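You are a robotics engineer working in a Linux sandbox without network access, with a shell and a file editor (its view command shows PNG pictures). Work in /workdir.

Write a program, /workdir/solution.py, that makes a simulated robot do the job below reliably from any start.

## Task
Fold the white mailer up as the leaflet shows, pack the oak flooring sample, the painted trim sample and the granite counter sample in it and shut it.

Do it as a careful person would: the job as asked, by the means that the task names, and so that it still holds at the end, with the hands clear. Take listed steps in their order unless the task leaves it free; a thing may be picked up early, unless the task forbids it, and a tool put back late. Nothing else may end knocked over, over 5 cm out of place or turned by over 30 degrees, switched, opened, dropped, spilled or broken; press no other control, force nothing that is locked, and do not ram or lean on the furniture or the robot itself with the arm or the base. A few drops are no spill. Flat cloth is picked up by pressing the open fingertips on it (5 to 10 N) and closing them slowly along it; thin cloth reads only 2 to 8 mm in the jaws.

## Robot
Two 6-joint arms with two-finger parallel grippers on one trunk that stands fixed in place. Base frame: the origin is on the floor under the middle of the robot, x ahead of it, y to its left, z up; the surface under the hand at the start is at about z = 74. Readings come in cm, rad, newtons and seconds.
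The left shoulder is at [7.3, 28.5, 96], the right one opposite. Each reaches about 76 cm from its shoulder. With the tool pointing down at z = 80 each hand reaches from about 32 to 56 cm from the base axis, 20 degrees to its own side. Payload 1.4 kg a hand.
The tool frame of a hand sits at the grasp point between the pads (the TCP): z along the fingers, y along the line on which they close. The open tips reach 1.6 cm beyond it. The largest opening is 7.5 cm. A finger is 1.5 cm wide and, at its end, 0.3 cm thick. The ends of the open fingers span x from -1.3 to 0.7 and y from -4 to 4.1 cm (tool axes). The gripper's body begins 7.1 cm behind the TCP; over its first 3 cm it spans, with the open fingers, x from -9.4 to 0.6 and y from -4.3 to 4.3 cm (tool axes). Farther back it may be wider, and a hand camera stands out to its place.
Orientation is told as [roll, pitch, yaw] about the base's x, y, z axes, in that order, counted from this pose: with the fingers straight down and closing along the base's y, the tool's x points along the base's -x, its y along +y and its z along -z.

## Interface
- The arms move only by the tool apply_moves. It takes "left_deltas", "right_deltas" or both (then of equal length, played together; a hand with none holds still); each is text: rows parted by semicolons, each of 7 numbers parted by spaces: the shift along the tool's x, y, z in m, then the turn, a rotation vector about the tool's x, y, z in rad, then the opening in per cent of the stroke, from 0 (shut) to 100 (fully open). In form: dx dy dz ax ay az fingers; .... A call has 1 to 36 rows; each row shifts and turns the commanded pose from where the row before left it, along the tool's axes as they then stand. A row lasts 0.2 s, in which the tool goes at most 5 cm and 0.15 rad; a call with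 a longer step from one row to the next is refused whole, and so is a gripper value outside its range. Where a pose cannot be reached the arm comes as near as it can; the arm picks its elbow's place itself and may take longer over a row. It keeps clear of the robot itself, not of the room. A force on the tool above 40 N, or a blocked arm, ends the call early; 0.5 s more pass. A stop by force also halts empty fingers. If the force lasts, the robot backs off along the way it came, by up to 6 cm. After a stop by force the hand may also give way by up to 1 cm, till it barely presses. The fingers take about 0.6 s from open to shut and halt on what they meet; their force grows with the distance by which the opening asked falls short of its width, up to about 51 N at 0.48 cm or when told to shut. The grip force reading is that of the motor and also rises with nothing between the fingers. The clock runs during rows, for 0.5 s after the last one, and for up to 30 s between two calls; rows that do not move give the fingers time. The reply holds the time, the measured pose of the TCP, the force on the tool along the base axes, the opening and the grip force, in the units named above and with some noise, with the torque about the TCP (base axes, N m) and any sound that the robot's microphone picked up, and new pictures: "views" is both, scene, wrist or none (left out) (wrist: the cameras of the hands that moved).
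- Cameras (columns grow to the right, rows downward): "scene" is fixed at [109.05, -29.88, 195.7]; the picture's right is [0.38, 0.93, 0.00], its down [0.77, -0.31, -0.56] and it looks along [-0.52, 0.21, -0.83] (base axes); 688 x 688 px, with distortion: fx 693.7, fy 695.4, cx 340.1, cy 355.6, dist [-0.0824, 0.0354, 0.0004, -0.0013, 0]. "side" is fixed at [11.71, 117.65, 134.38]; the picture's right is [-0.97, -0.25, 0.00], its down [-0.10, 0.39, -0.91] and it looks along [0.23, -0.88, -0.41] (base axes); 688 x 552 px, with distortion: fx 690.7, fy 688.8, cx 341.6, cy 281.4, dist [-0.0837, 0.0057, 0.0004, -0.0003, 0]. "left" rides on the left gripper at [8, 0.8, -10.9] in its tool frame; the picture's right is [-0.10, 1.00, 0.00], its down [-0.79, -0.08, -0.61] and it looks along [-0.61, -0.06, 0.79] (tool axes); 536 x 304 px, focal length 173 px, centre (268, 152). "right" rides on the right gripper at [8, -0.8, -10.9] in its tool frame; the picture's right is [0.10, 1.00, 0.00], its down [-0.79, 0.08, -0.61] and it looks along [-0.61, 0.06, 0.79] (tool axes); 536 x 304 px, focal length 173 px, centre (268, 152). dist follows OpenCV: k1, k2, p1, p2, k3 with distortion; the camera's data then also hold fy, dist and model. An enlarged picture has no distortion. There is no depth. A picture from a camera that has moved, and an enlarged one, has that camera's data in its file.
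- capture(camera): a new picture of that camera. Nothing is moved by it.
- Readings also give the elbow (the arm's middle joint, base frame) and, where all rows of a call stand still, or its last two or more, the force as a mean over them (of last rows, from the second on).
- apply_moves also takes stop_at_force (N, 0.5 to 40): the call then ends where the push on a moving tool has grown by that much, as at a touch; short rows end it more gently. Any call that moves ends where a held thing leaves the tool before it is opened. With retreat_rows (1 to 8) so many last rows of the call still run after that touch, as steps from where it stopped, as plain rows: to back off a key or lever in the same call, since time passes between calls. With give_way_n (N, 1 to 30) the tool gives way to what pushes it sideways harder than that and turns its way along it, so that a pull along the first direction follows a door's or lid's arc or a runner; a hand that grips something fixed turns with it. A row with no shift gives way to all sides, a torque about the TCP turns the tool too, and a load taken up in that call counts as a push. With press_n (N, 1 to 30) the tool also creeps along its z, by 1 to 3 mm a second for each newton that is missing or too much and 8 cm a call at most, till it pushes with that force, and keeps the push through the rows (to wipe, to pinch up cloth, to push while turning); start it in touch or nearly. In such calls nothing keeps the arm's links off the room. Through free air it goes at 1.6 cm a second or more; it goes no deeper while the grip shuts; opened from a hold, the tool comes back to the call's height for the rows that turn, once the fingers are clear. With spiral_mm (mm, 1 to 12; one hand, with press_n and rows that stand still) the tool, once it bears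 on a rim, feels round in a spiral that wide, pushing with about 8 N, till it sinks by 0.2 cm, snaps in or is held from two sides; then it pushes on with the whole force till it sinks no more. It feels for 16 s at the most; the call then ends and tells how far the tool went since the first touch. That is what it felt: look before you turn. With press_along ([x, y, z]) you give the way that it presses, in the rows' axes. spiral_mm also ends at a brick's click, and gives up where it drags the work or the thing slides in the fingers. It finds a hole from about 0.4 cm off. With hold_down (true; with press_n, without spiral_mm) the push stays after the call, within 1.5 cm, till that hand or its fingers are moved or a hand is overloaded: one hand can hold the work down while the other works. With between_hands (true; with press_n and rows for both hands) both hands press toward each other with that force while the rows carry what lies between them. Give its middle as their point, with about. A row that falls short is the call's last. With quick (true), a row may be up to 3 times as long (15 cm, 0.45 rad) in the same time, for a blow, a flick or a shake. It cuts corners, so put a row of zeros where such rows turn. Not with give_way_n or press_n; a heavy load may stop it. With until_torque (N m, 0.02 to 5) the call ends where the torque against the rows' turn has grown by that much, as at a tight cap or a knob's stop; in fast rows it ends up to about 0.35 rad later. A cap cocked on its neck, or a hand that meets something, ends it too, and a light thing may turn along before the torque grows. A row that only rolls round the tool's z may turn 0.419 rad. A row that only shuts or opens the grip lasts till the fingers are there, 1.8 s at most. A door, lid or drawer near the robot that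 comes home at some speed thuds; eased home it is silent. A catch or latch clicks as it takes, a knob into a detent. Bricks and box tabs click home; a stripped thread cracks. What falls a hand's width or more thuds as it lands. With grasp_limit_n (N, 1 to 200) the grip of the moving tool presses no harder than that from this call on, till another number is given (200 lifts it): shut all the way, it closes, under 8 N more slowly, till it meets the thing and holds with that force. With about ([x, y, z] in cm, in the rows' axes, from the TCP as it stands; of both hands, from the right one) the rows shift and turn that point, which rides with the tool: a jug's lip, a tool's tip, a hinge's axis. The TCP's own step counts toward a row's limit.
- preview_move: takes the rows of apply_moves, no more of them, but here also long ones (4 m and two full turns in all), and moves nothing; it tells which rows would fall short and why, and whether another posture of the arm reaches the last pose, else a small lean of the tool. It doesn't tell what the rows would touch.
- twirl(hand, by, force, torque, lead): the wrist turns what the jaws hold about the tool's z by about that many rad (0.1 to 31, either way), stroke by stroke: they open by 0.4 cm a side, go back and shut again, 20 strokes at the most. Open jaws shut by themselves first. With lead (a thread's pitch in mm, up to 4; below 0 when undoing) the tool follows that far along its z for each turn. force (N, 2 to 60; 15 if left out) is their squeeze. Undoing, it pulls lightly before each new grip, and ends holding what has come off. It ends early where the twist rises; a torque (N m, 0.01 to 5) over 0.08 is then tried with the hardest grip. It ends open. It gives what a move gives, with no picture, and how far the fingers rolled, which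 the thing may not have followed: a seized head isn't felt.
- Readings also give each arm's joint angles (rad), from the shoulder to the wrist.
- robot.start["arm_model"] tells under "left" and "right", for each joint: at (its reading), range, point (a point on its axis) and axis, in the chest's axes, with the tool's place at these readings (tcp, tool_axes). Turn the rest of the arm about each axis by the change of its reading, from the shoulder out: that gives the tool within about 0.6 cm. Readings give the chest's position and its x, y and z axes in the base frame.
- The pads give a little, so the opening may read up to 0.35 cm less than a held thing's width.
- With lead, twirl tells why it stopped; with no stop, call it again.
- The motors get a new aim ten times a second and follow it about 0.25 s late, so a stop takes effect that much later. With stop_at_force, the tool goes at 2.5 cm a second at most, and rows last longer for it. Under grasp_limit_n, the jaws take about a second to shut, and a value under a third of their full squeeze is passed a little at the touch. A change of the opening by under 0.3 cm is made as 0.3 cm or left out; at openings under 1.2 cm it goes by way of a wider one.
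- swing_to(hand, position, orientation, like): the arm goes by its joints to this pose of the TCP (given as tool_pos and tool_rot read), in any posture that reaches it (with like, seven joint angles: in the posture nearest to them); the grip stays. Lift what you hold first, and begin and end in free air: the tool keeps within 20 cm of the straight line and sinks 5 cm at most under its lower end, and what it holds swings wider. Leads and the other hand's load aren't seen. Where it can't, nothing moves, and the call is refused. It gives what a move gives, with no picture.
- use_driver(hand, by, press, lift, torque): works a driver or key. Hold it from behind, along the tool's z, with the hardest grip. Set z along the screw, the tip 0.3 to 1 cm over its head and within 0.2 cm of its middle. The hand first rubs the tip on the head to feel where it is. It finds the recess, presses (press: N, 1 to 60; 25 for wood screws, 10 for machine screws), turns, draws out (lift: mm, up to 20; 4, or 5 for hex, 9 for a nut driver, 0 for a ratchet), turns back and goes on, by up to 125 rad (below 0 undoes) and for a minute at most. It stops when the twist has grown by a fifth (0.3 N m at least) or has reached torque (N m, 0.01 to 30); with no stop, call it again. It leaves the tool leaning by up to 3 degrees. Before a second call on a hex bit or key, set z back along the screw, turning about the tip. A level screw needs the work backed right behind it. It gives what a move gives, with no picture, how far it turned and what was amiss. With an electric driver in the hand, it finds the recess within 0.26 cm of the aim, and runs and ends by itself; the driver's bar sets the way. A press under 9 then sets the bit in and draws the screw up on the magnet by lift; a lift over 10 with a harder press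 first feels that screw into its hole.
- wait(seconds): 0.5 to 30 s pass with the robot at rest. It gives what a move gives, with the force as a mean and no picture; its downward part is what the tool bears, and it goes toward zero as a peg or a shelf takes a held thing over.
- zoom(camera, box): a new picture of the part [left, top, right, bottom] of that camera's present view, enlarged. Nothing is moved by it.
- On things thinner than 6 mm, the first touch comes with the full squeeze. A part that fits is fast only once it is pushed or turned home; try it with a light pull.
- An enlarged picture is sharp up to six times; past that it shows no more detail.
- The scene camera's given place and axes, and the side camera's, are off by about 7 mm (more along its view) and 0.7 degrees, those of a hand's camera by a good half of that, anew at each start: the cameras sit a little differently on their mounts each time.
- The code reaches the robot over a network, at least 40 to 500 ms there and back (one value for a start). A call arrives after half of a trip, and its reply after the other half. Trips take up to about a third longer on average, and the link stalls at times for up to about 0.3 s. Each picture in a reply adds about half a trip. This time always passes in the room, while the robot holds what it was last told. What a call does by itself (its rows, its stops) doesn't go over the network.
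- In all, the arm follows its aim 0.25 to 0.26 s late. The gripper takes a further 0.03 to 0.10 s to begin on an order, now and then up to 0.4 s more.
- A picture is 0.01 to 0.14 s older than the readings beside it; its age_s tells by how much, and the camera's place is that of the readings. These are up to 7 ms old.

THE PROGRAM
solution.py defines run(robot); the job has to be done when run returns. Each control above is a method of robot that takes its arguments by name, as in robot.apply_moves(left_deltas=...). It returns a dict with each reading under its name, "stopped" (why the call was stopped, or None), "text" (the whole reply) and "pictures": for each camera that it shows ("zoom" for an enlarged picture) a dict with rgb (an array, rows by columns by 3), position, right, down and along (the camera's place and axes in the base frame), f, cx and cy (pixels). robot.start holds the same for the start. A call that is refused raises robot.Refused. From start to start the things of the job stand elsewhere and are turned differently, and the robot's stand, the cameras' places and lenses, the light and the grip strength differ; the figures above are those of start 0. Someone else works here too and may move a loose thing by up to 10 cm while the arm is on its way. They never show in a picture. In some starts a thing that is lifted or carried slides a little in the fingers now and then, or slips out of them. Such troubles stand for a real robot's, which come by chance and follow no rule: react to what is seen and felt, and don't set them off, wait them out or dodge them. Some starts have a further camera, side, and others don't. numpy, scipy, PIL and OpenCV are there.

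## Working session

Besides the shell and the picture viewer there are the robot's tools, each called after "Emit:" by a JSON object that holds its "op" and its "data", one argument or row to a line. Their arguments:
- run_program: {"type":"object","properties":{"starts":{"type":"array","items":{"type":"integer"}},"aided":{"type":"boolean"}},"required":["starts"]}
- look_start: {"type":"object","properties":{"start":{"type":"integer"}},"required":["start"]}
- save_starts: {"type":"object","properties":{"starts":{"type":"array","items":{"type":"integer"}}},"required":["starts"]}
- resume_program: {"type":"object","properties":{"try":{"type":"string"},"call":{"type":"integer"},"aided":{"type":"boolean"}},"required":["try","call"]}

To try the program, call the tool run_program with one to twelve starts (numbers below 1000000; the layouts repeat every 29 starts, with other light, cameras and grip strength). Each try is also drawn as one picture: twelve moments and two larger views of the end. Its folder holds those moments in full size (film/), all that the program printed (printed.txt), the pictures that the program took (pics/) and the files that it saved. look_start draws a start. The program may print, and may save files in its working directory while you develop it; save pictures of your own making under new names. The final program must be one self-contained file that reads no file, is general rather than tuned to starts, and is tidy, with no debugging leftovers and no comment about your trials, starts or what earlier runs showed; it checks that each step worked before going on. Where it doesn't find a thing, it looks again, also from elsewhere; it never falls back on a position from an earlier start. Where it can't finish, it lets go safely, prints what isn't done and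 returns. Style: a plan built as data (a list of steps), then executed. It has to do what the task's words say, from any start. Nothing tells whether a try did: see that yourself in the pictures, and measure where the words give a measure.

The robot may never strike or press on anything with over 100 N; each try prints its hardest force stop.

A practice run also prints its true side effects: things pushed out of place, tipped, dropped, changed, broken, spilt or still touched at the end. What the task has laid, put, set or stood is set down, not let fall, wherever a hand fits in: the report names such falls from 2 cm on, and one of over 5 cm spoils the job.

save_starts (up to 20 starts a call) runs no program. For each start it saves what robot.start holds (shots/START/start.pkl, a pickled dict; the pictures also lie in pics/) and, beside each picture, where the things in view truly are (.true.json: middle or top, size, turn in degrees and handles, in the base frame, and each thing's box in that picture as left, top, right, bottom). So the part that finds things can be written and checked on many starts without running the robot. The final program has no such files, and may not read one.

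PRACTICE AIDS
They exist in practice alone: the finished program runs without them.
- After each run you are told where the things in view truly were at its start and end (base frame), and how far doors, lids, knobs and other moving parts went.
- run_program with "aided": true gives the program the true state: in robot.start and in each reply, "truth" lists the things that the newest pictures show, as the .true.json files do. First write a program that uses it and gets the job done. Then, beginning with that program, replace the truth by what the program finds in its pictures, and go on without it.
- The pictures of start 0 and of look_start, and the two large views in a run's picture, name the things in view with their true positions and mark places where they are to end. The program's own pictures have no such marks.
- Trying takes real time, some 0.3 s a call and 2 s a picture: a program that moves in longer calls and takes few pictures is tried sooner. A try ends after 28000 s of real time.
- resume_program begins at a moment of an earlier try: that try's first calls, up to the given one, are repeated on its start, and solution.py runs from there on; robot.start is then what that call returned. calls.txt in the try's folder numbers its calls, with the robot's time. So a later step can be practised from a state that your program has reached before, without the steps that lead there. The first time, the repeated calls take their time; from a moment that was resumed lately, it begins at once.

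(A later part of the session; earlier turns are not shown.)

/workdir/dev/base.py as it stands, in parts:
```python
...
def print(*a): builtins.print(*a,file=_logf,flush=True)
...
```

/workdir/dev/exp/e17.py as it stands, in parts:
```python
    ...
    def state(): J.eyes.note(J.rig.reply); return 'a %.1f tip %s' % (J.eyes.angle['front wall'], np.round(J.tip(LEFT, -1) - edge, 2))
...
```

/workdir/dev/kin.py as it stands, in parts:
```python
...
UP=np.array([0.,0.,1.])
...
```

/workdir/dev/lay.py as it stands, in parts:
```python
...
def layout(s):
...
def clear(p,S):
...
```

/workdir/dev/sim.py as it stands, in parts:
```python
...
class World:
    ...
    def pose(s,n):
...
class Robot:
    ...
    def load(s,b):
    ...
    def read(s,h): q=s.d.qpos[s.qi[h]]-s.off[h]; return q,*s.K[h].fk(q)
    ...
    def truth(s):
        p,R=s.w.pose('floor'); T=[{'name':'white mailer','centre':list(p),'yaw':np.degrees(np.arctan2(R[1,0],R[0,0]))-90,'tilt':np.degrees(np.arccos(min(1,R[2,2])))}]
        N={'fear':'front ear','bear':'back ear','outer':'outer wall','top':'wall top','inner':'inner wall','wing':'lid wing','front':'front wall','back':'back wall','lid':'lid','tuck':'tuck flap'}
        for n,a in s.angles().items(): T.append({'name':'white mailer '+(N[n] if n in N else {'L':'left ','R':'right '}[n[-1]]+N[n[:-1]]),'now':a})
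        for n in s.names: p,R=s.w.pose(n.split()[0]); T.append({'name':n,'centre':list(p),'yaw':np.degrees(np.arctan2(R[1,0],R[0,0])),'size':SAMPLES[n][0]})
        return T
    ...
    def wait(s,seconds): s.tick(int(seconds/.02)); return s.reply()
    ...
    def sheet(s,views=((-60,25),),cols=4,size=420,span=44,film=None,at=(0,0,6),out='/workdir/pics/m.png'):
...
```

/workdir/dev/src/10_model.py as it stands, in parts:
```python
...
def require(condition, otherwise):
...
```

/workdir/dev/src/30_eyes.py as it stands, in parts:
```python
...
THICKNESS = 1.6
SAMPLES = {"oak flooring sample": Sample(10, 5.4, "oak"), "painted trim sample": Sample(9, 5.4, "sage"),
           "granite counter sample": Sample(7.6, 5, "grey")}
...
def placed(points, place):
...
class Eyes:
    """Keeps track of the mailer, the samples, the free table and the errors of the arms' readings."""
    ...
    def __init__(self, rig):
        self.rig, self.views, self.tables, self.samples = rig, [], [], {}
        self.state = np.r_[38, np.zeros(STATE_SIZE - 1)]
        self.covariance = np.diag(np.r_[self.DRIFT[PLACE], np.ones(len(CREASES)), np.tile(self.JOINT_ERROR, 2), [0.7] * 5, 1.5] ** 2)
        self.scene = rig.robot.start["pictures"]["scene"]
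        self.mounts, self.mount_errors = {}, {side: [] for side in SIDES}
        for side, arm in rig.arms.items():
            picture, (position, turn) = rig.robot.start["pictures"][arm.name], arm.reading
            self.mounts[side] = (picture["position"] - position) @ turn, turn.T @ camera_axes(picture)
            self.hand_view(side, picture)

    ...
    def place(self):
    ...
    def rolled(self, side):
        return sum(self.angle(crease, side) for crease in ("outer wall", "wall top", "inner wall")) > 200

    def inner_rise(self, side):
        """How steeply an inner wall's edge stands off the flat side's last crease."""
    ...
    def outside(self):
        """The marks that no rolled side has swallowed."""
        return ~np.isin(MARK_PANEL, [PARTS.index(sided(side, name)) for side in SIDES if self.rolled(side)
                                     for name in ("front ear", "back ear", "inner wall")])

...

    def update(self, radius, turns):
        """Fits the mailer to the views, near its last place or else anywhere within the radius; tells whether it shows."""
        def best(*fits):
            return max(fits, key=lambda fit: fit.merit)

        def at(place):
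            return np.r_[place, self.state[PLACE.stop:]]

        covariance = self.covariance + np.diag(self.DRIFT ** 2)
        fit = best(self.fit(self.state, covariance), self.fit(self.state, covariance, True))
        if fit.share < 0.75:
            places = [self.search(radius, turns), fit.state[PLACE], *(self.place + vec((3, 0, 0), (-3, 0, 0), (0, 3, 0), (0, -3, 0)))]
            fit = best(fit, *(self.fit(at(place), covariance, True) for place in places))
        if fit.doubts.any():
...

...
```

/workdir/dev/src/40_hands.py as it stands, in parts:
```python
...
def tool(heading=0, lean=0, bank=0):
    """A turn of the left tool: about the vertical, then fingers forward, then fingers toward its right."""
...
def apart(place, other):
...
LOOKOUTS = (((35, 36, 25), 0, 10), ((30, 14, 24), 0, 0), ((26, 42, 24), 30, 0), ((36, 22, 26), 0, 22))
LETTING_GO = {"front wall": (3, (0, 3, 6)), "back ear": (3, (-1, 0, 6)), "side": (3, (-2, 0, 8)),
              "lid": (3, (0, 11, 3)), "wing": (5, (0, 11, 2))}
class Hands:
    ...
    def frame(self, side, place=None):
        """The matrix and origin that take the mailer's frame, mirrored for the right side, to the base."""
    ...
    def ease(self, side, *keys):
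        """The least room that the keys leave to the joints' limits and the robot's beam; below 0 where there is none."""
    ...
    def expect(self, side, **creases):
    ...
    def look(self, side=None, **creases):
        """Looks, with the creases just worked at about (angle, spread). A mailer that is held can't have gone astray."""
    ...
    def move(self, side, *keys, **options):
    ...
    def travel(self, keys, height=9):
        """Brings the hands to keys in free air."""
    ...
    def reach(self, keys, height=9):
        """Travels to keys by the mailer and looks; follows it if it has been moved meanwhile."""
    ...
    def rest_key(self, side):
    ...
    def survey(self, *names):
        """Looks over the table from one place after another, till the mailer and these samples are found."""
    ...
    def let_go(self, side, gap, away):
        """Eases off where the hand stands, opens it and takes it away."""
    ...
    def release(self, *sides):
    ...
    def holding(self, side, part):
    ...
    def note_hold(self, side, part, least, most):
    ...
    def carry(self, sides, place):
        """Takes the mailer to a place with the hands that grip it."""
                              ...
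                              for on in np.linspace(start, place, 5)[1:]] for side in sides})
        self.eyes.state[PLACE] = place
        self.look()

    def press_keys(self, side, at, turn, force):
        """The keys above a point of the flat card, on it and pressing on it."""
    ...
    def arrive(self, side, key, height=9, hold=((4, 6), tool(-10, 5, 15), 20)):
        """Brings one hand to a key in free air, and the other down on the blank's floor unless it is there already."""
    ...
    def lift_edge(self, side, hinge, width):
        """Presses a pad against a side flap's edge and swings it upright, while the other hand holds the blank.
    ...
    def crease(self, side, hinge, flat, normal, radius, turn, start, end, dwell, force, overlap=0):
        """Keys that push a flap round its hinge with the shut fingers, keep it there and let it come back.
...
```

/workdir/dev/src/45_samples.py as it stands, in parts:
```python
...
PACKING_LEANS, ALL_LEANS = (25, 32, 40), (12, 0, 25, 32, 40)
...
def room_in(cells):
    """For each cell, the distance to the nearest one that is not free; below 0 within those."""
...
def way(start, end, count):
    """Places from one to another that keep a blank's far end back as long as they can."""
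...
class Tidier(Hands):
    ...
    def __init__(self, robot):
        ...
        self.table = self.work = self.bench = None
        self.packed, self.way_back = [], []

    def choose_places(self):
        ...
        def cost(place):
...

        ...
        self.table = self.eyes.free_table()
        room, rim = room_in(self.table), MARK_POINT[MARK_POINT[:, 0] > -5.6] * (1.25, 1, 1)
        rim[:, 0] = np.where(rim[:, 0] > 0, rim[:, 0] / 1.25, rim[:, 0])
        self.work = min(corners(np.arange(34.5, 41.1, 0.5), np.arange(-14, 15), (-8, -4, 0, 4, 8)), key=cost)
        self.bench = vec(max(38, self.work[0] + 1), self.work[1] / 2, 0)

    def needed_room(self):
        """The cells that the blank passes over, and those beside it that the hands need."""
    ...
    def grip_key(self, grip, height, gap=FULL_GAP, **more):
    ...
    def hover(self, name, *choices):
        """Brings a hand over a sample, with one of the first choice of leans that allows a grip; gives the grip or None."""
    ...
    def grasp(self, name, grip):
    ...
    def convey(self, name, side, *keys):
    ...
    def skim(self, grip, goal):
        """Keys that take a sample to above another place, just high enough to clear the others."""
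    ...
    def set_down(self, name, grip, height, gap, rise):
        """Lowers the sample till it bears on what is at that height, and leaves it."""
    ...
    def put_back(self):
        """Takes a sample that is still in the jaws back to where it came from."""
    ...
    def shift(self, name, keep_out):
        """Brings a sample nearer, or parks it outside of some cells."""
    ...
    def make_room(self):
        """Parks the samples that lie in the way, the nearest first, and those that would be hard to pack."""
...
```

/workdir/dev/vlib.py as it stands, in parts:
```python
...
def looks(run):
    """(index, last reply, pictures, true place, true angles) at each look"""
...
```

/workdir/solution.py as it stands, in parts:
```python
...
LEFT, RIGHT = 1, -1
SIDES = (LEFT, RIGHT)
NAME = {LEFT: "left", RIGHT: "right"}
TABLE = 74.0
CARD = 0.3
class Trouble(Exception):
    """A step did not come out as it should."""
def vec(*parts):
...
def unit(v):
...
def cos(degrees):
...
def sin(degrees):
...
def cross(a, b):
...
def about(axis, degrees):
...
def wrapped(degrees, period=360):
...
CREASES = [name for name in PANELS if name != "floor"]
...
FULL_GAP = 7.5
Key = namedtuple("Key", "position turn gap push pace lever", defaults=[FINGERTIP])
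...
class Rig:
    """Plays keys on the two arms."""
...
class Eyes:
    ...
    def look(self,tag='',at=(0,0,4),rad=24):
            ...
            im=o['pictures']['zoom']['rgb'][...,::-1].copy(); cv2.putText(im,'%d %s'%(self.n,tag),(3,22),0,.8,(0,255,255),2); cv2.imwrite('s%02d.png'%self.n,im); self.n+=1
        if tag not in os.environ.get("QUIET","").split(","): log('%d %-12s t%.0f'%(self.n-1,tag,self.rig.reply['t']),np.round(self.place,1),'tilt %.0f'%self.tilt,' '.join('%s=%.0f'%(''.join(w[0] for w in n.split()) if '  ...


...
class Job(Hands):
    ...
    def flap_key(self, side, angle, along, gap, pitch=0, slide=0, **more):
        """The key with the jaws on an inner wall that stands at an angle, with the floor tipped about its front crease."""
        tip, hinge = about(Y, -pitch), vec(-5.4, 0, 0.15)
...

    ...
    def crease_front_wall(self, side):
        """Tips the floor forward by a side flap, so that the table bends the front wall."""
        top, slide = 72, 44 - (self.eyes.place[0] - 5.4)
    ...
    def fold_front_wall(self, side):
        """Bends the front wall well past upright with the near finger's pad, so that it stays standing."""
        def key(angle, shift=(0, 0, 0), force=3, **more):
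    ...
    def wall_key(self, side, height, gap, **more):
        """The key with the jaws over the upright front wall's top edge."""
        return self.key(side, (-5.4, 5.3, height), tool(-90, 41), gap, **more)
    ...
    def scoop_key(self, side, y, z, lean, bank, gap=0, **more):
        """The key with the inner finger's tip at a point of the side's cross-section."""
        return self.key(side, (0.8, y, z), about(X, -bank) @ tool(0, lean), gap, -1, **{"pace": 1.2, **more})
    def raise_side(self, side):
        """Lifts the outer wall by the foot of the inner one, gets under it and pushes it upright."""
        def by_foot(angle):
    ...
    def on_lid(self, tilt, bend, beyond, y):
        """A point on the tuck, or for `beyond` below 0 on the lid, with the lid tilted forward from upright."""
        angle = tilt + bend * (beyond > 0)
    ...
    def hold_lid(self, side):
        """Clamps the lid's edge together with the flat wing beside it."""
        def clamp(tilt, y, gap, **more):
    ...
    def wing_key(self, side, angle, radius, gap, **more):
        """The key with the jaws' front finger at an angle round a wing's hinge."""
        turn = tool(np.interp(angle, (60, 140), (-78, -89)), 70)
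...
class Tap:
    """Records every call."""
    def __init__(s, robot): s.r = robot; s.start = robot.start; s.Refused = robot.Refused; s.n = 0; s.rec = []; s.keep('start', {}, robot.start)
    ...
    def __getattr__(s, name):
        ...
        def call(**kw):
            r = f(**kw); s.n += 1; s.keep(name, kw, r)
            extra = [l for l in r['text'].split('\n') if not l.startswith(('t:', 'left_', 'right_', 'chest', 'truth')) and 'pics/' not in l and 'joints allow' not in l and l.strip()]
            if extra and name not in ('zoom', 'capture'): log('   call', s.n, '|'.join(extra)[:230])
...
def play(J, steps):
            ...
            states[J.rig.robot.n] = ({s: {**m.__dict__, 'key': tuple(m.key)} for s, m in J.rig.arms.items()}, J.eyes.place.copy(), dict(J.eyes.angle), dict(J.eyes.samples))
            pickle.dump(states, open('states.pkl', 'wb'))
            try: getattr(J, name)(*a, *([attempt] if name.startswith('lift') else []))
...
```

```bash
cd /workdir/dev; python3 - <<'E'
def sub(f,a,b):
    t=open(f).read(); assert t.count(a)==1,(f,a); open(f,'w').write(t.replace(a,b))
sub('src/45_samples.py','''        room, rim = room_in(self.table), MARK_POINT[MARK_POINT[:, 0] > -5.6] * (1.25, 1, 1)
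        rim[:, 0] = np.where(rim[:, 0] > 0, rim[:, 0] / 1.25, rim[:, 0])
''','''        room, rim = room_in(self.table), MARK_POINT[MARK_POINT[:, 0] > -7]
''')
E
cat > src/50_steps.py <<'E'
# ---------------------------------------------------------------- the steps

HANDLE = 56


class Job(Tidier):
    """Each step goes on from the state that it finds, and ends by checking its result."""

    def __init__(self, robot):
        super().__init__(robot)
        self.locked = set()

    def lay_out_blank(self, slack=2.5):
        """Has the flat blank at the place for the folding, with room round it."""
        if self.attempt > 1:
            self.survey(*SAMPLES)
            self.make_room()
        for go in range(7):
            if apart(self.eyes.place, self.work) < (1 + go / 8 if go else slack):
                return
            self.slide_blank()
        raise Trouble("the blank does not follow the fingers")

    def slide_blank(self):
        """Drags the blank by a fingertip on each side."""
        def path(side, at, turn):
            return [self.key(side, (*at, CARD), turn, push=-8 * Z, pace=2, place=place) for place in places]

        def stance(side):
            stances = [((along, 13), tool(heading, lean)) for along in (0, 4, -4) for heading, lean in ((-65, 10), (-90, 10), (-40, 25))]
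            return max(stances, key=lambda choice: min(1, self.ease(side, *path(side, *choice)[::len(places) - 1])))

        count = 3 + int(apart(self.eyes.place, self.work) / 1.2)
        places = way(self.eyes.place, self.work, count)
        stances = {side: stance(side) for side in SIDES}
        self.reach({side: self.press_keys(side, *stances[side], 8)[0] for side in SIDES})
        places, paths = way(self.eyes.place, self.work, count), {}
        for side in SIDES:
            keys = path(side, *stances[side])
            pulled = [key._replace(push=key.push + 6.5 * unit(key.position - last.position + 1e-6)) for last, key in zip(keys, keys[1:])]
            eased = keys[-1]._replace(push=np.zeros(3))
            paths[side] = [*self.press_keys(side, *stances[side], 8)[1:], *pulled, pulled[-1], eased, eased,
                           eased._replace(position=eased.position + 5 * Z)]
        self.rig.move(paths)
        self.eyes.expect_at(0.25 * places[0] + 0.75 * self.work)
        self.look()

    def fold_back_ear(self, side):
        """Lifts a back ear and lays it over, so that it comes to rest upright."""
        self.lay_out_blank()
        if self.eyes.angle("back ear", side) < 26:
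            self.lift_edge(side, (8.4 - 0.5 * (self.attempt % 3), 9), 4.85)
            self.look(side, back_ear=(35, 22))
            require(self.eyes.angle("back ear", side) > 26, "the ear stays down")
        turn, hinge = tool(0, 12, 25), vec(8.4, 9, 0.15)
        self.arrive(side, self.key(side, hinge + (0, 6, 6), turn), 7)
        self.move(side, self.key(side, hinge + (0, 6, 1), turn, pace=2),
                  *self.crease(side, hinge, Y, Z, 3.6, turn, 30, 172, 1.6, 2, 1.2), self.key(side, hinge + (0, 0, 8), turn))
        self.look(side, back_ear=(78, 22))
        require(self.eyes.angle("back ear", side) > 72, "the ear springs back")

    def lift_inner_wall(self, side):
        if self.eyes.inner_rise(side) < 25:
            self.lay_out_blank()
            self.lift_edge(side, (0, 16.9), 6.9)
            self.look(side, wall_top=(16, 8), inner_wall=(20, 20))
            require(self.eyes.inner_rise(side) > 25, "the inner wall stays down")

    def flap_key(self, side, angle, along, gap, pitch=0, slide=0, **more):
        """The key with the jaws on an inner wall that stands at an angle, with the floor tipped about its front crease."""
        tip, hinge = about(Y, -pitch), vec(-5.4, 0, 0.15)
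        at = vec(2, 16.9 + along * cos(angle), 0.4 + along * sin(angle))
        return self.key(side, hinge + tip @ (at - hinge) + slide * X, tip @ tool(0, 0, 90 - angle), gap, **more)

    def take_inner_wall(self, side):
        def by_edge(beyond, **more):
            return self.key(side, edge - beyond * turn[:, 2], turn, 4.5, **more)

        rise, turn = max(self.eyes.inner_rise(side), 33), tool(0, 0, 90 - HANDLE)
        edge = vec(2, 16.9 + 6.9 * cos(rise), 0.3 + 6.9 * sin(rise))
        self.arrive(side, by_edge(3), 11)
        self.move(side, by_edge(-1.6, pace=1.6), self.flap_key(side, HANDLE, 3.2, 4.5, pace=1),
                  *[self.flap_key(side, HANDLE, 2.4, 0)] * 3, self.flap_key(side, HANDLE, 2.4, 0, push=-2 * Z), grasp_limit_n=60)
        require(self.arms[side].gap > 0.12, "the inner wall is not in the jaws")

    def crease_front_wall(self):
        """Tips the floor forward by a side flap, so that the table bends the front wall."""
        side = SIDES[self.attempt % 4 < 2]
        self.lift_inner_wall(side)
        self.lay_out_blank()
        self.take_inner_wall(side)
        self.travel({-side: self.rest_key(-side)})
        most = 49.4 - self.eyes.place[0]
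        keys = [self.flap_key(side, HANDLE, 2.4, 0, pitch, min(most, 3 * sin(2 * pitch) + 33 * (1 - cos(pitch))), push=-3 * Z, pace=1.8)
                for pitch in np.linspace(0, 72, 13)]
        ending = [self.flap_key(side, 42, along, gap, 0, 0.7) for along, gap in ((2.4, 0), (2.4, 3), (2.4, 3), (9.5, 3))]
        self.move(side, *keys, *keys[-1:] * 7, *keys[::-1], *ending)
        self.eyes.expect_at(self.eyes.place + (0.7, 0, 0))
        self.look(side, front_wall=(27, 14), wall_top=(12, 8), inner_wall=(28, 13))
        require(self.eyes.angle("front wall") > 20, "the front wall stays down")

    def wall_key(self, side, height, gap, **more):
        """The key with the jaws over the upright front wall's top edge."""
        return self.key(side, (-5.4, 5.3, height), tool(-90, 41), gap, **more)

    def stand_front_wall(self):
        """Bends the front wall well past upright with the near finger's pad, so that it stays standing."""
        def key(angle, shift=(0, 0, 0), force=3, pace=1.4):
            ray, onward = vec(-cos(angle), 0, sin(angle)), vec(sin(angle), 0, cos(angle))
            at = vec(-5.4, 5, 0.15) + (7.06 * ray - 2 * Z if angle < 90 else 5.06 * ray) - 0.15 * onward + shift
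            return self.key(LEFT, at, tool(-90, 30), np.interp(angle, (45, 110), (7, 3.2)), -1,
                            push=force * (onward - np.interp(angle, (40, 70), (1, 0)) * ray), pace=pace)

        if self.eyes.angle("front wall") < 20:
            self.crease_front_wall()
        self.lay_out_blank()
        start = max(self.eyes.angle("front wall"), 27)
        self.arrive(LEFT, key(start, (-1.3, 0, 6), 0, 3), 10, ((4.2, 4), tool(-10, 5, 24), 21))
        self.move(LEFT, key(start, (-1.3, 0, 0), 0, 2), key(start, force=0), *map(key, np.linspace(start, 145, 8)), *[key(145)] * 3)
        on_ears = self.tip(LEFT, -1)[2]
        for force in range(14, 32, 2):
            self.move(LEFT, *[key(145)._replace(push=force * self.frame(LEFT)[0] @ vec(0.3, 0, -0.95))] * 3)
            if on_ears - self.tip(LEFT, -1)[2] > 1.1:
                break
        self.rig.wait(4)
        self.move(LEFT, key(145), key(145), key(130, force=0), key(100, force=0), self.wall_key(LEFT, 5.4, 5, pace=1.5))
        for side in SIDES:
            self.expect(side, front_ear=(-32, 18))
        self.look(front_wall=(88, 20))
        require(self.eyes.angle("front wall") > 86 - 3 * self.attempt, "the front wall springs back")

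    def hold_front_wall(self, side):
        if self.holding(side, "front wall"):
            return
        if np.linalg.norm(self.arms[side].key.position - self.wall_key(side, 5.4, 5).position) > 1.5:
            self.reach({side: self.wall_key(side, 10, 5)})
        self.move(side, self.wall_key(side, 5.4, 5, pace=2), *[self.wall_key(side, 5.4, 0)] * 2,
                  self.wall_key(side, 5.4, 0, push=-7 * Z), grasp_limit_n=40)
        self.note_hold(side, "front wall", 0.12, 0.6)
        self.expect(side, front_wall=(90, 3))

    def fold_front_ear(self, side):
        self.hold_front_wall(-side)
        turn, hinge = tool(-90, 46, 8), vec(-5.7, 9, 4.2)
        start = min(0, self.eyes.angle("front ear", side))
        behind = hinge + about(Z, -start) @ vec(-2.3, 3.4, 0)
        self.reach({side: self.key(side, behind + 6 * Z, turn)})
        self.move(side, self.key(side, behind, turn, pace=2),
                  *self.crease(side, hinge, Y, X, 3.4, turn, start, 160, 2.0, 1.5), self.key(side, hinge + (3, 3, 6), turn))
        self.look(side, front_ear=(80, 25))
        require(self.eyes.angle("front ear", side) > 72, "the ear springs back")

    def take_back_ear(self, side):
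        def key(gap, back=0, **more):
            wall, turn = self.eyes.angle("back wall"), tool(0, 5)
            at = vec(5.4, 9, 0.15) + about(Y, -wall) @ vec(4.2, 0, 2.3)
            return self.key(side, at - back * turn[:, 2], turn, gap, **more)

        self.reach({side: key(4, 5)})
        self.move(side, key(4, 4), key(4, pace=1.5), key(0), key(0), grasp_limit_n=60)
        self.note_hold(side, "back ear", 0.12, 0.6)

    def swing_back_wall(self, side, goal):
        """Turns the back wall to an angle by the ear in the jaws."""
        def key(angle):
            turn = about(-axes[:, 1] * side, angle - wall)
            return Key(hinge + turn @ (held.position - hinge), turn @ held.turn, 0, -(3 + angle / 20) * Z, 1)

        wall, held, (axes, origin) = self.eyes.angle("back wall"), self.arms[side].key, self.frame(side)
        hinge = origin + axes @ vec(5.4, 0, 0.15)
        self.move(side, *map(key, np.linspace(wall, goal, 2 + int(abs(goal - wall) / 7))))
        self.look(back_wall=(goal, 5))

    def raise_back_wall(self):
        """Takes the back wall up hand over hand by its ears, and leaves the right hand holding it."""
        if not self.holding(RIGHT, "back ear"):
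            if not self.holding(LEFT, "back ear"):
                self.hold_front_wall(RIGHT)
                self.take_back_ear(LEFT)
                self.swing_back_wall(LEFT, 48)
            self.take_back_ear(RIGHT)
            self.carry(SIDES, self.bench)
        if LEFT in self.holds:
            self.release(LEFT)
            self.move(LEFT, self.scoop_key(LEFT, 24, 12, 10, 48, pace=4))
        if abs(self.eyes.angle("back wall") - 90) > 4:
            self.swing_back_wall(RIGHT, 90)
        require(self.holding(RIGHT, "back ear") and abs(self.eyes.angle("back wall") - 90) < 5, "the back wall is not upright")

    def scoop_key(self, side, y, z, lean, bank, gap=0, pace=1.2, **more):
        """The key with the inner finger's tip at a point of the side's cross-section."""
        return self.key(side, (0.8, y, z), about(X, -bank) @ tool(0, lean), gap, -1, pace=pace, **more)

    def raise_side(self, side):
        """Lifts the outer wall by the foot of the inner one, gets under it and pushes it upright."""
        def by_foot(angle):
            ray = vec(0, cos(angle), sin(angle))
            return self.scoop_key(side, *(vec(0, 9.33, 0.15) + 8.1 * ray)[1:], 10, 48, push=-3 * ray)

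        if self.eyes.angle("outer wall", side) < 18:
            edge = 16.9 + 6.9 * cos(max(25, self.eyes.inner_rise(side)))
            self.reach({side: self.scoop_key(side, edge + 2.5, 3.5, 10, 48)}, 10)
            self.move(side, self.scoop_key(side, edge + 1, 0.9, 10, 48), self.scoop_key(side, 18.6, 0.8, 10, 48),
                      *map(by_foot, (5, 15, 25, 35, 45, 55, 65, 65)),
                      self.scoop_key(side, 17.5, 5.5, 10, 48), self.scoop_key(side, 18, 1.6, 10, 48))
            self.look(side, outer_wall=(22, 13))
            require(self.eyes.angle("outer wall", side) > 12, "the side wall stays down")
        else:
            self.reach({side: self.scoop_key(side, 22, 3.5, 10, 48)}, 14)
            self.move(side, self.scoop_key(side, 18, 1.6, 10, 48))
        self.move(side, *(self.scoop_key(side, *point) for point in (
            (15.2, 1.2, 10, 48), (14.7, 3.7, 16, 56), (13.6, 6.8, 24, 64, 3), (11.8, 10, 34, 64, 6.4),
            (8.8, 10.9, 42, 58, 7), (6, 10, 42, 50, 6.4))))
        self.look(side, outer_wall=(78, 25), wall_top=(self.eyes.angle("wall top", side) + 5, 8),
                  inner_wall=(self.eyes.angle("inner wall", side) + 15, 15))
        require(self.eyes.angle("outer wall", side) > 55, "the side wall has not come up")

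    def ridge_key(self, side, z, gap, force=0, **more):
        """The key with the jaws astride a rolled side and the palm toward its ridge."""
        return self.key(side, (1.5, 9, z), tool(0, 42), gap, push=-force * Z, **more)._replace(lever=vec(0.6, 0, -5.6))

    def seat_side(self, side):
        """Presses the ridge level, squeezes the inner wall home and eases off, till both tabs click into their slots."""
        def press(gap, force, rows=1):
            return [self.ridge_key(side, 2.2, gap, force, pace=1)] * rows

        before = self.rig.clicks
        self.move(side, self.ridge_key(side, 3.2, 3, pace=1), *press(2.4, 8), grasp_limit_n=60)
        for squeeze in (19, 17, 20, 12, 20, 8, 14):
            self.move(side, *press(2.4, 19, 7), *press(2.4, squeeze), *press(0, squeeze, 6))
            self.move(side, *press(1.4, 20, 4))
            if self.rig.clicks - before >= 2:
                break
            self.move(side, *(key for force in range(18, 4, -2) for key in press(2, force)))
        require(self.rig.clicks - before >= 2, "the tabs do not click home")
        self.locked.add(side)
        self.move(side, *press(2, 22, 4), *press(2, 12), *press(0, 12, 4), grasp_limit_n=25)
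        self.note_hold(side, "side", 0.5, 1.5)

    def hold_side(self, side):
        if not self.holding(side, "side"):
            self.reach({side: self.ridge_key(side, 9, 3)}, 11)
            self.move(side, self.ridge_key(side, 3.5, 3, pace=1.5), *[self.ridge_key(side, 3.5, 0)] * 3,
                      self.ridge_key(side, 3.5, 0, 6), grasp_limit_n=25)
            self.note_hold(side, "side", 0.5, 1.5)

    def lock_side(self, side):
        """Rolls a side over both ears and locks it, while the other hand holds the mailer."""
        if side in self.locked:
            return
        if -side in self.locked:
            self.hold_side(-side)
        else:
            self.raise_back_wall()
        self.raise_side(side)
        self.move(side, *(self.scoop_key(side, y, z, 42, bank, gap) for y, z, bank, gap in (
            (4.8, 8.3, 34, 5.8), (4.4, 6.3, 16, 5.4), (5.2, 4.6, 5, 4.4))))
        self.look(side, outer_wall=(90, 5), wall_top=(27, 10), inner_wall=(100, 10))
        self.seat_side(side)
        self.look(side, outer_wall=(90, 2), wall_top=(87, 2), inner_wall=(93, 2), front_ear=(90, 2), back_ear=(90, 2))

    def place_box(self, slack=3):
        """Has the open box standing free, where both hands reach it."""
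        if apart(self.eyes.place, self.bench) > slack:
            if not self.holds:
                self.hold_side(LEFT if self.eyes.place[1] > self.bench[1] else RIGHT)
            self.carry(list(self.holds), self.bench)
        if self.holds:
            self.release(*SIDES)
            self.look()
        require(min(self.eyes.angle("outer wall", side) for side in SIDES) > 75, "a side has come open")

    def pack(self, name):
        """Lays a sample in the box, on top of those that are there."""
        self.place_box()
        grip = self.hover(name, PACKING_LEANS)
        if grip is None:
            self.shift(name, self.needed_room())
            raise Trouble("the %s lies awkwardly" % name)
        require(apart(self.eyes.place, self.bench) < 4, "the box has been moved")
        box = grip._replace(place=self.eyes.place)
        beside = box._replace(place=vec(*placed((-1, 20 * grip.side), box.place), box.place[2]))
        self.grasp(name, grip)
        self.convey(name, grip.side, *self.skim(grip, beside))
        self.look()
        box = grip._replace(place=self.eyes.place)
        self.convey(name, grip.side, self.grip_key(beside, 9, 0), self.grip_key(box, 9, 0))
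        self.set_down(name, box, CARD + THICKNESS * len(self.packed), SAMPLES[name].width + 0.5, 11)
        self.packed.append(name)
        self.move(grip.side, self.grip_key(beside, 11, SAMPLES[name].width + 0.5))

    def on_lid(self, tilt, bend, beyond, y):
        """A point on the tuck, or for `beyond` below 0 on the lid, with the lid tilted forward from upright."""
        angle = tilt + bend * (beyond > 0)
        hinge = vec(5.4, y, 7.2)
        return hinge + 10.39 * vec(-sin(tilt), 0, cos(tilt)) + beyond * vec(-sin(angle), 0, cos(angle))

    def lid_tilt(self):
        return self.eyes.angle("back wall") + self.eyes.angle("lid") - 90

    def hold_lid(self, side):
        """Clamps the lid's edge together with the flat wing beside it."""
        def clamp(tilt, y, gap, **more):
            return self.key(side, self.on_lid(tilt, 0, -6.3, y), about(Y, -tilt) @ tool(-89, 73), gap, **more)

        self.reach({side: clamp(self.lid_tilt(), 16, 5), -side: self.wing_key(-side, -15, 10, 1)}, 14)
        tilt = self.lid_tilt()
        self.move(side, clamp(tilt, 7.2, 5, pace=2), *[clamp(tilt, 7.2, 0)] * 3, clamp(0, 7.2, 0, push=-5 * Z), grasp_limit_n=200)
        self.note_hold(side, "lid", 0.12, 0.6)
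        self.look(lid=(0, 4))

    def wing_key(self, side, angle, radius, gap, **more):
        """The key with the jaws' front finger at an angle round a wing's hinge."""
        turn = tool(np.interp(angle, (60, 140), (-78, -89)), 70)
        return self.key(side, (5.4 - radius * sin(angle), 8.2 + radius * cos(angle), 11.4), turn, gap, -1, **more)

    def pinch_wing(self, side):
        """Sweeps a wing forward with one finger and squeezes it against the lid."""
        if self.holding(side, "wing"):
            return
        start = self.wing_key(side, -15, 10, 1)
        if np.linalg.norm(self.arms[side].key.position - start.position) > 3:
            self.reach({side: start}, 14)
        self.move(side, self.wing_key(side, -15, 8, 1), self.wing_key(side, -20, 4.2, 1),
                  *(self.wing_key(side, angle, radius, gap, pace=1.2) for angle, radius, gap in (
                      (10, 4.2, 0), (35, 4.2, 2), (60, 4.2, 5), (85, 4, 6), (110, 3.6, 6), (130, 3.4, 5))),
                  self.wing_key(side, 160, 3, 2.4, pace=1), *[self.wing_key(side, 174, 3, 0)] * 6, grasp_limit_n=40)
        self.note_hold(side, "wing", 0.4, 1.5)
        self.expect(side, wing=(172, 3), lid=(0, 4))

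    def fold_tuck(self):
        """Sweeps the tuck forward and down with one finger and squeezes it against the lid, which the right hand holds."""
        def key(bend, radius, force=0, gap=None, aside=0, pace=1.4):
            turn = tool(np.interp(bend, (70, 130), (-80, -89)), 70)
            gap = np.interp(bend, (20, 80), (2, 6.6)) if gap is None else gap
            return self.key(LEFT, self.on_lid(0, bend, radius, aside + np.interp(bend, (100, 150), (3.6, 5.2))), turn, gap, -1,
                            push=force * vec(-cos(bend), 0, -sin(bend)), pace=pace)

        def braced(key):
            return held._replace(push=-key.push * (1, 1, 0.5), lever=held.turn.T @ (key.position - held.position))

        if not self.holding(RIGHT, "wing"):
            self.place_box(6)
            if self.eyes.angle("wing", LEFT) < 45:
                self.hold_lid(LEFT)
            self.pinch_wing(RIGHT)
        self.release(LEFT)
        self.carry((RIGHT,), self.bench)
        held, behind = self.arms[RIGHT].key, min(0, self.lid_tilt() * 3.4 + self.eyes.angle("tuck")) - 25
        self.reach({LEFT: key(behind, 5.2, aside=9, pace=3)}, 20)
        self.move(LEFT, key(behind, 5.2, pace=2), key(-5, 5.2))
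        force, bend = 6, 25
        for _ in range(9):
            keys = [key(angle, np.interp(angle, (20, 100), (5, 3.7)), force) for angle in (bend - 10, bend)]
            self.rig.move({LEFT: keys, RIGHT: [braced(k) for k in keys]})
            lag = (keys[-1].position - self.arms[LEFT].pose()[0]) @ unit(keys[-1].push)
            force = np.clip(force + 1.3 * lag, 4.5, 10)
            if lag < 1:
                if bend == 125:
                    break
                bend += 25
        self.rig.move({LEFT: [key(145, 3.4, 3, 3.4, pace=0.8), key(165, 3, 1, 1.4, pace=0.8), *[key(174, 2.8, 0, 0)] * 20],
                       RIGHT: [held]}, grasp_limit_n=30)
        self.move(LEFT, key(150, 3.4, 0, 3.5), key(120, 4.4, 0, 6), key(80, 5, 0, 6), key(80, 5, 0, 6, 11, 3), self.wing_key(LEFT, -15, 10, 1))
        self.look(tuck=(80, 28))
        require(self.eyes.angle("tuck") > 76, "the tuck springs back")

    def fold_wings(self):
        for side in (RIGHT, LEFT):
            self.pinch_wing(side)
        self.rig.wait(3)
        self.holds.clear()
        self.rig.move({side: [self.wing_key(side, 130, 3.4, 5, pace=1.5), self.wing_key(side, 90, 4, 6), self.wing_key(side, 30, 9, 6)]
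                       for side in SIDES})
        for side in SIDES:
            self.expect(side, wing=(100, 20))
        self.look()
        require(min(self.eyes.angle("wing", side) for side in SIDES) > 85, "a wing springs back")

    def lid_key(self, tilt, roll, lean, gap=FULL_GAP, **more):
        """The key with the back finger on the lid's outside."""
        turn = tool(-78, lean) @ about(Z, roll)
        return self.key(LEFT, self.on_lid(tilt, 0, -3.3, 5.3) + 0.15 * Z - 0.55 * turn[:, 0], turn, gap, 1, **more)

    def lower_lid(self):
        """Brings the lid down with one finger on its back, while the other steers the tuck in behind the front wall."""
        def straddle(tilt, bend, down=3.3, y=5.3, slack=0, **more):
            ends = self.on_lid(tilt, bend, -3.3, y), self.on_lid(tilt, bend, down, y)
            fingers, span = tool(-78, 70)[:, 2], ends[0] - ends[1]
            span = span - Y * (span @ fingers) / fingers[1]
            turn = np.column_stack([cross(unit(span), fingers), unit(span), fingers])
            gap = min(FULL_GAP, np.linalg.norm(span) + 0.35 + slack)
            return self.key(LEFT, sum(ends) / 2 - (0.55 + slack / 2) * turn[:, 0], turn, gap, **more)

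        beside = {LEFT: straddle(self.lid_tilt(), self.eyes.angle("tuck"), y=13, slack=2), RIGHT: self.wing_key(RIGHT, 30, 14, 6)}
        self.reach(beside, 9)
        tilt, bend = self.lid_tilt(), self.eyes.angle("tuck")
        self.move(LEFT, straddle(tilt, bend, slack=2, pace=2), straddle(tilt, bend))
        force, stages = 4.5, [((12, 100), (24, 110)), ((36, 116), (46, 120, 3.2)), ((56, 122, 3), (64, 122, 2.7))]
        for _ in range(6):
            keys = [straddle(*point, pace=1, push=force * vec(-0.25, 0, -1)) for point in stages[0]]
            self.move(LEFT, *keys)
            lag = self.arms[LEFT].pose()[0][2] - keys[-1].position[2]
            self.expect(LEFT, lid=(stages[0][-1][0], 7), tuck=(stages[0][-1][1], 10))
            self.eyes.look()
            force = np.clip(force + 1.5 * lag, 2, 10)
            stages = stages[1:] if lag < 0.7 else [stages[0][-1:]] + stages[1:]
            if not stages:
                break
        down = dict(pace=0.8, push=-force * Z)
        self.move(LEFT, straddle(71, 114, 2.2, **down), self.lid_key(76, 10, 66, 5.5, **down),
                  self.lid_key(83, -5, 58, **down), self.lid_key(90, -10, 45, **down))

    def shut_lid(self):
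        if self.lid_tilt() < 72:
            self.lower_lid()
        else:
            self.reach({LEFT: self.lid_key(50, -10, 45)}, 14)
            self.move(LEFT, self.lid_key(90, -10, 45, pace=1))
        self.move(LEFT, *[self.lid_key(90, -10, 45, push=-12 * Z)] * 10, self.lid_key(90, -10, 45),
                  self.key(LEFT, (-3, 8, 14), tool(-78, 45), FULL_GAP, pace=1.5))
        self.expect(LEFT, lid=(85, 22), tuck=(92, 8))
        self.reach({side: self.rest_key(side) for side in SIDES}, 14)
        require(self.lid_tilt() > 85, "the lid springs up")

    def back_off(self, give_up=False):
        """Takes the hands that hold nothing, or both, away from the work, and sees how things stand."""
        self.put_back()
        if give_up:
            self.release(*SIDES)
        for side, arm in self.arms.items():
            if not self.holding(side, self.holds.get(side, "nothing")):
                self.holds.pop(side, None)
                if arm.key.position[2] < TABLE + 22:
                    self.let_go(side, min(FULL_GAP, arm.gap + (0.8 if arm.gap > 4 else 2.5)), 4 * Z - 5 * arm.key.turn[:, 2])
        if not (give_up or self.eyes.look() or self.holds):
            self.survey()


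E
cat > src/60_plan.py <<'E'
# ---------------------------------------------------------------- the plan

Step = namedtuple("Step", "what action arguments tries", defaults=[(), 4])

PLAN = [
    Step("find the mailer and the samples", Job.choose_places, tries=2),
    Step("make room for the folding", Job.make_room),
    Step("lay out the blank", Job.lay_out_blank, (1,)),
    Step("crease the left back ear", Job.fold_back_ear, (LEFT,), 8),
    Step("crease the left inner wall", Job.lift_inner_wall, (LEFT,), 8),
    Step("crease the right back ear", Job.fold_back_ear, (RIGHT,), 8),
    Step("crease the right inner wall", Job.lift_inner_wall, (RIGHT,), 8),
    Step("stand the front wall up", Job.stand_front_wall, tries=6),
    Step("fold the right front ear in", Job.fold_front_ear, (RIGHT,)),
    Step("fold the left front ear in", Job.fold_front_ear, (LEFT,)),
    Step("raise the back wall", Job.raise_back_wall),
    Step("roll the left side over and lock it", Job.lock_side, (LEFT,)),
    Step("roll the right side over and lock it", Job.lock_side, (RIGHT,)),
    Step("stand the box free", Job.place_box, (1,)),
    *(Step("pack the " + name, Job.pack, (name,), 6) for name in SAMPLES),
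    Step("fold the tuck", Job.fold_tuck),
    Step("fold the wings", Job.fold_wings),
    Step("shut the lid", Job.shut_lid),
]


def perform(job, step, troubles):
    """Tries a step till its check holds; gives what was last amiss, or None."""
    for job.attempt in range(step.tries):
        try:
            if job.attempt:
                job.back_off()
            return step.action(job, *step.arguments)
        except troubles as trouble:
            amiss = str(trouble)
    return amiss


def run(robot):
    job, troubles = Job(robot), (Trouble, robot.Refused)
    for number, step in enumerate(PLAN):
        amiss = perform(job, step, troubles)
        if amiss:
            perform(job, Step("let go", Job.back_off, (True,), 2), troubles)
            print("Could not %s: %s. Not done: %s." % (step.what, amiss, "; ".join(left.what for left in PLAN[number:])))
            return
    print("The mailer is folded, packed and shut.")
E
python3 - <<'E'
def sub(f,a,b):
    t=open(f).read(); assert t.count(a)==1,(f,a); open(f,'w').write(t.replace(a,b))
sub('src/30_eyes.py','''    def update(self, radius, turns):''','''    def expect_at(self, place):
        """Notes where the mailer should have got to; the further it has gone, the less sure that is."""
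        self.covariance[PLACE, PLACE] += np.diag(((place - self.place) / 4) ** 2)
        self.state[PLACE] = place

    def update(self, radius, turns):''')
sub('src/40_hands.py','self.eyes.state[PLACE] = place','self.eyes.expect_at(place)')
E
cat > exp/head.py <<'E'


# ================================================================ development only
import pickle, traceback, time, os
np.set_printoptions(suppress=True, precision=1, linewidth=250)
def log(*a):
    open('log.txt', 'a').write(' '.join(str(x) for x in a) + '\n')
def short(n): return ''.join(w[0] for w in n.split()) if ' ' in n else n
class Tap:
    """Records every call."""
    def __init__(s, robot): s.r = robot; s.start = robot.start; s.Refused = robot.Refused; s.n = 0; s.rec = []; s.T = {}; s.looks = []; s.t = 0; s.pics = 0; s.keep('start', {}, robot.start)
    def keep(s, name, kw, r):
        s.rec.append((name, kw, {k: v for k, v in r.items() if k != 'pictures'})); s.t = r.get('t', s.t)
        for t in r.get('truth') or []: s.T[t['name'].replace('white mailer ', '').replace('lid wing', 'wing').replace('tuck flap', 'tuck')] = (s.n, t)
    def dump(s): pickle.dump((s.rec, s.looks), open('rec.pkl', 'wb'))
    def __getattr__(s, name):
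        f = getattr(s.r, name)
        def call(**kw):
            r = f(**kw); s.n += 1; s.keep(name, kw, r)
            extra = [l for l in r['text'].split('\n') if not l.startswith(('t:', 'left_', 'right_', 'chest', 'truth')) and 'pics/' not in l and 'joints allow' not in l and l.strip()]
            if extra and name not in ('zoom', 'capture'): log('     call', s.n, '|'.join(extra)[:200])
            return r
        return call
import sys
def caller():
    f = sys._getframe(2); names = []
    while f:
        if isinstance(f.f_locals.get('self'), Hands) and f.f_code.co_name not in ('look', '<genexpr>'): names.append(f.f_code.co_name)
        f = f.f_back
    return '<'.join(names[:2])
_accept, _update, _find, _perform, _run, _back = Eyes.accept, Eyes.update, Eyes.find, perform, run, Job.back_off
shown = {}
def accept(self, fit): self.last = fit; return _accept(self, fit)
def update(self, *a):
    R = self.rig.robot; prior = self.state.copy(), self.covariance.copy(); t0 = time.process_time(); ok = _update(self, *a); f = self.last; out = []
    for c in CREASES:
        v = f.state[ENTRY[c]]; n, t = R.T.get(c, (-9, {})); t = t.get('now') if n > R.n - 4 else None
        if abs(v - shown.get(c, 0)) > 6 or t is not None and abs(v - t) > 7 and abs(t - shown.get(c + 't', 0)) > 5: shown[c] = v; shown[c + 't'] = t or 0; out.append('%s=%.0f%s' % (short(c), v, '' if t is None else '(%.0f)' % t))
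    b = R.T.get('white mailer', (0, None))[1]; d = f.state[PLACE] - vec(*b['centre'][:2], wrapped(b['yaw'] + 90)) if b else 0
    log('  L%d c%d t%.0f %s' % (len(R.looks), R.n, R.t, caller()), 'q%.2f%s' % (f.share, '' if ok else ' LOST'), f.state[PLACE], 'd', d, *out, *(['tilt %.0f' % b['tilt']] if b and (b.get('tilt') or 0) > 3 else []), *(['cpu %.1f' % (time.process_time() - t0)] if time.process_time() - t0 > 2.5 else []))
    R.looks.append(dict(call=R.n, tag=caller(), prior=prior, state=f.state.copy(), args=a, arms={s: (m.joints.copy(), m.gap) for s, m in self.rig.arms.items()}, views=[(cv2.imencode('.jpg', v.rgb, [1, 97, cv2.IMWRITE_JPEG_SAMPLING_FACTOR, cv2.IMWRITE_JPEG_SAMPLING_FACTOR_444])[1], v.f, v.centre, v.position, v.axes, v.part, v.errors) for v in self.views]))
    return ok
def find(self, name, *a):
    ok = _find(self, name, *a); t = self.rig.robot.T.get(name, (0, None))[1]; p = self.samples.get(name, np.zeros(3))
    log('     find', name[:5], p if ok else 'NONE', *(['d', vec(*(p[:2] - t['centre'][:2]), wrapped(p[2] - t['yaw'], 180))] if t else [])); return ok
def snapshot(job):
    E = job.eyes
    return dict(arms={s: {**m.__dict__, 'key': tuple(m.key)} for s, m in job.arms.items()}, eyes={k: v for k, v in E.__dict__.items() if k not in ('rig', 'views', 'tables', 'last', 'scene')},
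                scene={**E.scene, 'rgb': E.scene['rgb'].shape}, job={k: v for k, v in job.__dict__.items() if k not in ('rig', 'arms', 'eyes', 'way_back')}, shown=dict(shown))
states = {}
def perform(job, step, troubles):
    R = job.rig.robot
    def action(job, *a):
        log('==', step.what, *(['attempt', job.attempt] if job.attempt else []), 'call', R.n, 't%.0f' % R.t)
        if step in PLAN: states[R.n] = pickle.dumps({**snapshot(job), 'step': step.what}); pickle.dump(states, open('states.pkl', 'wb'))
        try: step.action(job, *a)
        except troubles as e:
            tb = traceback.extract_tb(e.__traceback__)
            log('  TROUBLE', e, '@', '>'.join(f.name for f in tb[1:] if f.name != 'require'), 'call', R.n, *['| %s tip %s gap %.2f F %s' % (NAME[s][0], job.tip(s), m.gap, m.force) for s, m in job.arms.items()]); raise
        finally: R.dump()
        if step.action is Job.choose_places: log('     work', job.work, 'bench', job.bench)
    if STOP and step.what.startswith(STOP): raise KeyboardInterrupt
    return _perform(job, step._replace(action=action, tries=min(step.tries, TRIES)), troubles)
Eyes.accept, Eyes.update, Eyes.find = accept, update, find
STATE, STOP, TRIES = None, None, 9
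def run(robot):
    R = Tap(robot)
    try:
        if STATE is None: return _run(R)
        S = pickle.loads(STATE); job = Job.__new__(Job); job.rig = Rig(R); job.arms = job.rig.arms; job.eyes = E = Eyes.__new__(Eyes); job.way_back = []
        job.__dict__.update(S['job']); E.__dict__.update(S['eyes'], rig=job.rig, views=[], tables=[], scene={**S['scene'], 'rgb': np.zeros(S['scene']['rgb'], np.uint8)}); shown.update(S['shown'])
        for s, a in S['arms'].items(): job.arms[s].__dict__.update({**a, 'key': Key(*a['key'])})
        for step in PLAN[[p.what for p in PLAN].index(S['step']):]:
            if perform(job, step, (Trouble, robot.Refused)): return log('GAVE UP')
    except KeyboardInterrupt: log('STOP')
    except Exception: log(traceback.format_exc())
    finally: R.dump(); log('END t%.0f calls %d' % (R.t, R.n))
E
cat > build.sh <<'E'
#!/bin/bash
# usage: build.sh final | build.sh ['python lines appended to the dev build']
cd /workdir/dev
if [ "$1" = final ]; then cat src/*.py > ../solution.py; else (cat src/*.py exp/head.py; [ -n "$RES" ] && python3 resume.py ${RES/:/ }; echo "$1") > ../solution.py; fi
python3 -m py_compile ../solution.py && wc -l ../solution.py
E
cat > resume.py <<'E'
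"""resume.py RUN CALL: prints the line that holds the program's own state at that call"""
import sys,pickle,base64,zlib
S=pickle.load(open('/workdir/runs/%s/states.pkl'%sys.argv[1],'rb'))
print('import base64, zlib; STATE = zlib.decompress(base64.b64decode(%r))'%base64.b64encode(zlib.compress(S[int(sys.argv[2])])))
E
cat > pre.py <<'E'
"""pre-flight: runs the built solution.py on the stand-in with a layout. usage: [N=lines] [FILM=s] pre.py START"""
import sys,os,pickle,time; sys.path.insert(0,'/workdir/dev'); import sim, numpy as np, lay
s=int(sys.argv[1]); d='/tmp/pre%d'%s; os.makedirs(d,exist_ok=True); os.chdir(d); os.system('rm -f %s/*'%d)
p,S=lay.layout(s); r=sim.Robot(box=p,samples={n:q for n,(q,_) in S.items()},edge=lay.EDGE[s],crease=1.3,pics=True,err=1.,seed=s)
r.every=float(os.environ.get('FILM',0)); t=time.time()
g={'__name__':'sol'}; exec(open('/workdir/solution.py').read(),g); g['run'](r)
os.system('cut -c1-190 log.txt | tail -%s'%os.environ.get('N','12')); print(r.near,'%.0fs'%(time.time()-t)); print({k:round(v) for k,v in r.hits.items() if v>1 and not any(w in k[0] for w in('pad','blade'))})
if r.film: r.sheet(cols=6,size=320,film=r.film[::1+len(r.film)//37])
E
sed -n '200,270p' sim.py | cut -c1-300; ./build.sh
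```

```text
        for c in{'both':('scene','side','left','right'),'scene':('scene','side'),'wrist':HANDS}.get(views,()): r['pictures'][c]=s.picture(c)
        return r
    def apply_moves(s,left_deltas=None,right_deltas=None,views=None,stop_at_force=None,grasp_limit_n=None,quick=False):
        rows={h:np.array([r.split() for r in t.split(';')],float) for h,t in(('left',left_deltas),('right',right_deltas)) if t}; n=len(next(iter(rows.values()))); k=3 if quick else 1
        for h,r in rows.items():
            if len(r)!=n or n>36 or np.linalg.norm(r[:,:3],axis=1).max()>.0501*k or np.linalg.norm(r[:,3:6],axis=1).max()>.1501*k or r[:,6].min()<0 or r[:,6].max()>100: raise Refused('bad rows')
            if grasp_limit_n: s.lim[h]=min(35,grasp_limit_n)
        s.tick(12); ex={}; stopped=None; F0={h:s.force(h)[:3] for h in rows}
        for i in range(n):
            a={h:s.cmd[h] for h in rows}; N=10
            if stop_at_force: N=max(10,int(max(np.linalg.norm(r[i,:3]) for r in rows.values())*100/2.5/.02))
            for j in range(1,N+1):
                for h,r in rows.items():
                    p,R=a[h]; p=p+R@r[i,:3]*100*j/N; R=R@rv(r[i,3:6]*j/N); q,mg=s.K[h].ik(p,R); s.cmd[h]=(p,R); s.g[h]=r[i,6]*.075
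                    if mg<0: ex[h+' hand out of reach, approached as far as the arm can']='row %d q %s margin %.2f'%(i+1,np.round(q,2),mg); q=np.clip(q,s.K[h].lo,s.K[h].hi)
                    s.aim[h]=q
                s.tick()
                if j%5==0:
                    for h in rows:
                        F=s.force(h)[:3]; u=a[h][1]@rows[h][i,:3]; u=u/(np.linalg.norm(u)+1e-9)
                        if np.linalg.norm(F)>46 or (stop_at_force and -(F-F0[h])@u>stop_at_force): stopped='force %s %.0f'%(h,np.linalg.norm(F))
                    if stopped: break
            for k,v in s.touching().items(): s.hits[k]=max(s.hits.get(k,0),v)
            for k,g in (s.gap(tuple(rows)) if os.environ.get('GAP','1')=='1' else {}).items():
                if g[1] and g[0]<s.near.get(k,(99,))[0]: s.near[k]=(*g,round(s.d.time,1))
            if ex: break
            if stopped:
                for h in rows: s.cmd[h]=s.read(h)[1:]; s.aim[h]=s.read(h)[0]
                break
            if all(np.abs(r[i,:6]).max()<1e-7 for r in rows.values()):
                for _ in range(40):
                    if all(abs(s.g[h]-s.gs[h])<.01 for h in rows): break
                    s.tick()
        for h in rows:
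            if any(k.startswith(h) for k in ex): s.cmd[h]=s.K[h].fk(s.aim[h])
        s.tick(25); return s.reply(views,stopped,**ex)
    def wait(s,seconds): s.tick(int(seconds/.02)); return s.reply()
    def capture(s,camera): s.tick(10); r={k:v for k,v in s.reply().items() if not k.startswith(HANDS)}; r['pictures'][camera]=s.picture(camera); return r
    def zoom(s,camera,box): s.tick(10); r={k:v for k,v in s.reply().items() if not k.startswith(HANDS)}; r['pictures']['zoom']=s.picture(camera,box); return r
    def sheet(s,views=((-60,25),),cols=4,size=420,span=44,film=None,at=(0,0,6),out='/workdir/pics/m.png'):
        q0=s.d.qpos.copy(); ims=[]
        for t,tag,q in film or s.film:
            s.d.qpos[:]=q; mujoco.mj_kinematics(s.m,s.d); p,R=s.w.pose('floor'); c=p+R@np.array(at,float)
            for az,el in views:
                az,el=np.radians([az,el]); al=-np.array([-np.cos(az)*np.cos(el),-np.sin(az)*np.cos(el),np.sin(el)]); r=np.cross(al,[0,0,1]); r/=np.linalg.norm(r)
                keep=s.w.faces; s.w.faces={k:v for k,v in keep.items() if k not in('beam','leaflet') and k[1:] not in('sh','up','elb','fore')}
                im=s.w.draw(c-150*al,np.c_[r,np.cross(al,r),al],size*150/span,size,int(size*.8))[...,::-1].copy(); s.w.faces=keep
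                cv2.putText(im,'%.1f %s'%(t,tag),(3,14),0,.5,(0,255,255),1); ims.append(im)
        while len(ims)%cols: ims.append(ims[0]*0)
        cv2.imwrite(out,np.vstack([np.hstack(ims[i:i+cols]) for i in range(0,len(ims),cols)])); s.d.qpos[:]=q0; mujoco.mj_forward(s.m,s.d)
if __name__=='__main__':
    import time; r=Robot(pics=True); t=time.time(); r.wait(5); print('5s in',time.time()-t,r.d.ncon,r.reply()['left_tool_pos']); r.snap(); r.sheet(views=((-60,25),(0,40)),cols=2,size=700,span=90)
    t=time.time(); r.capture('left'); print(time.time()-t)
1784 ../solution.py
```

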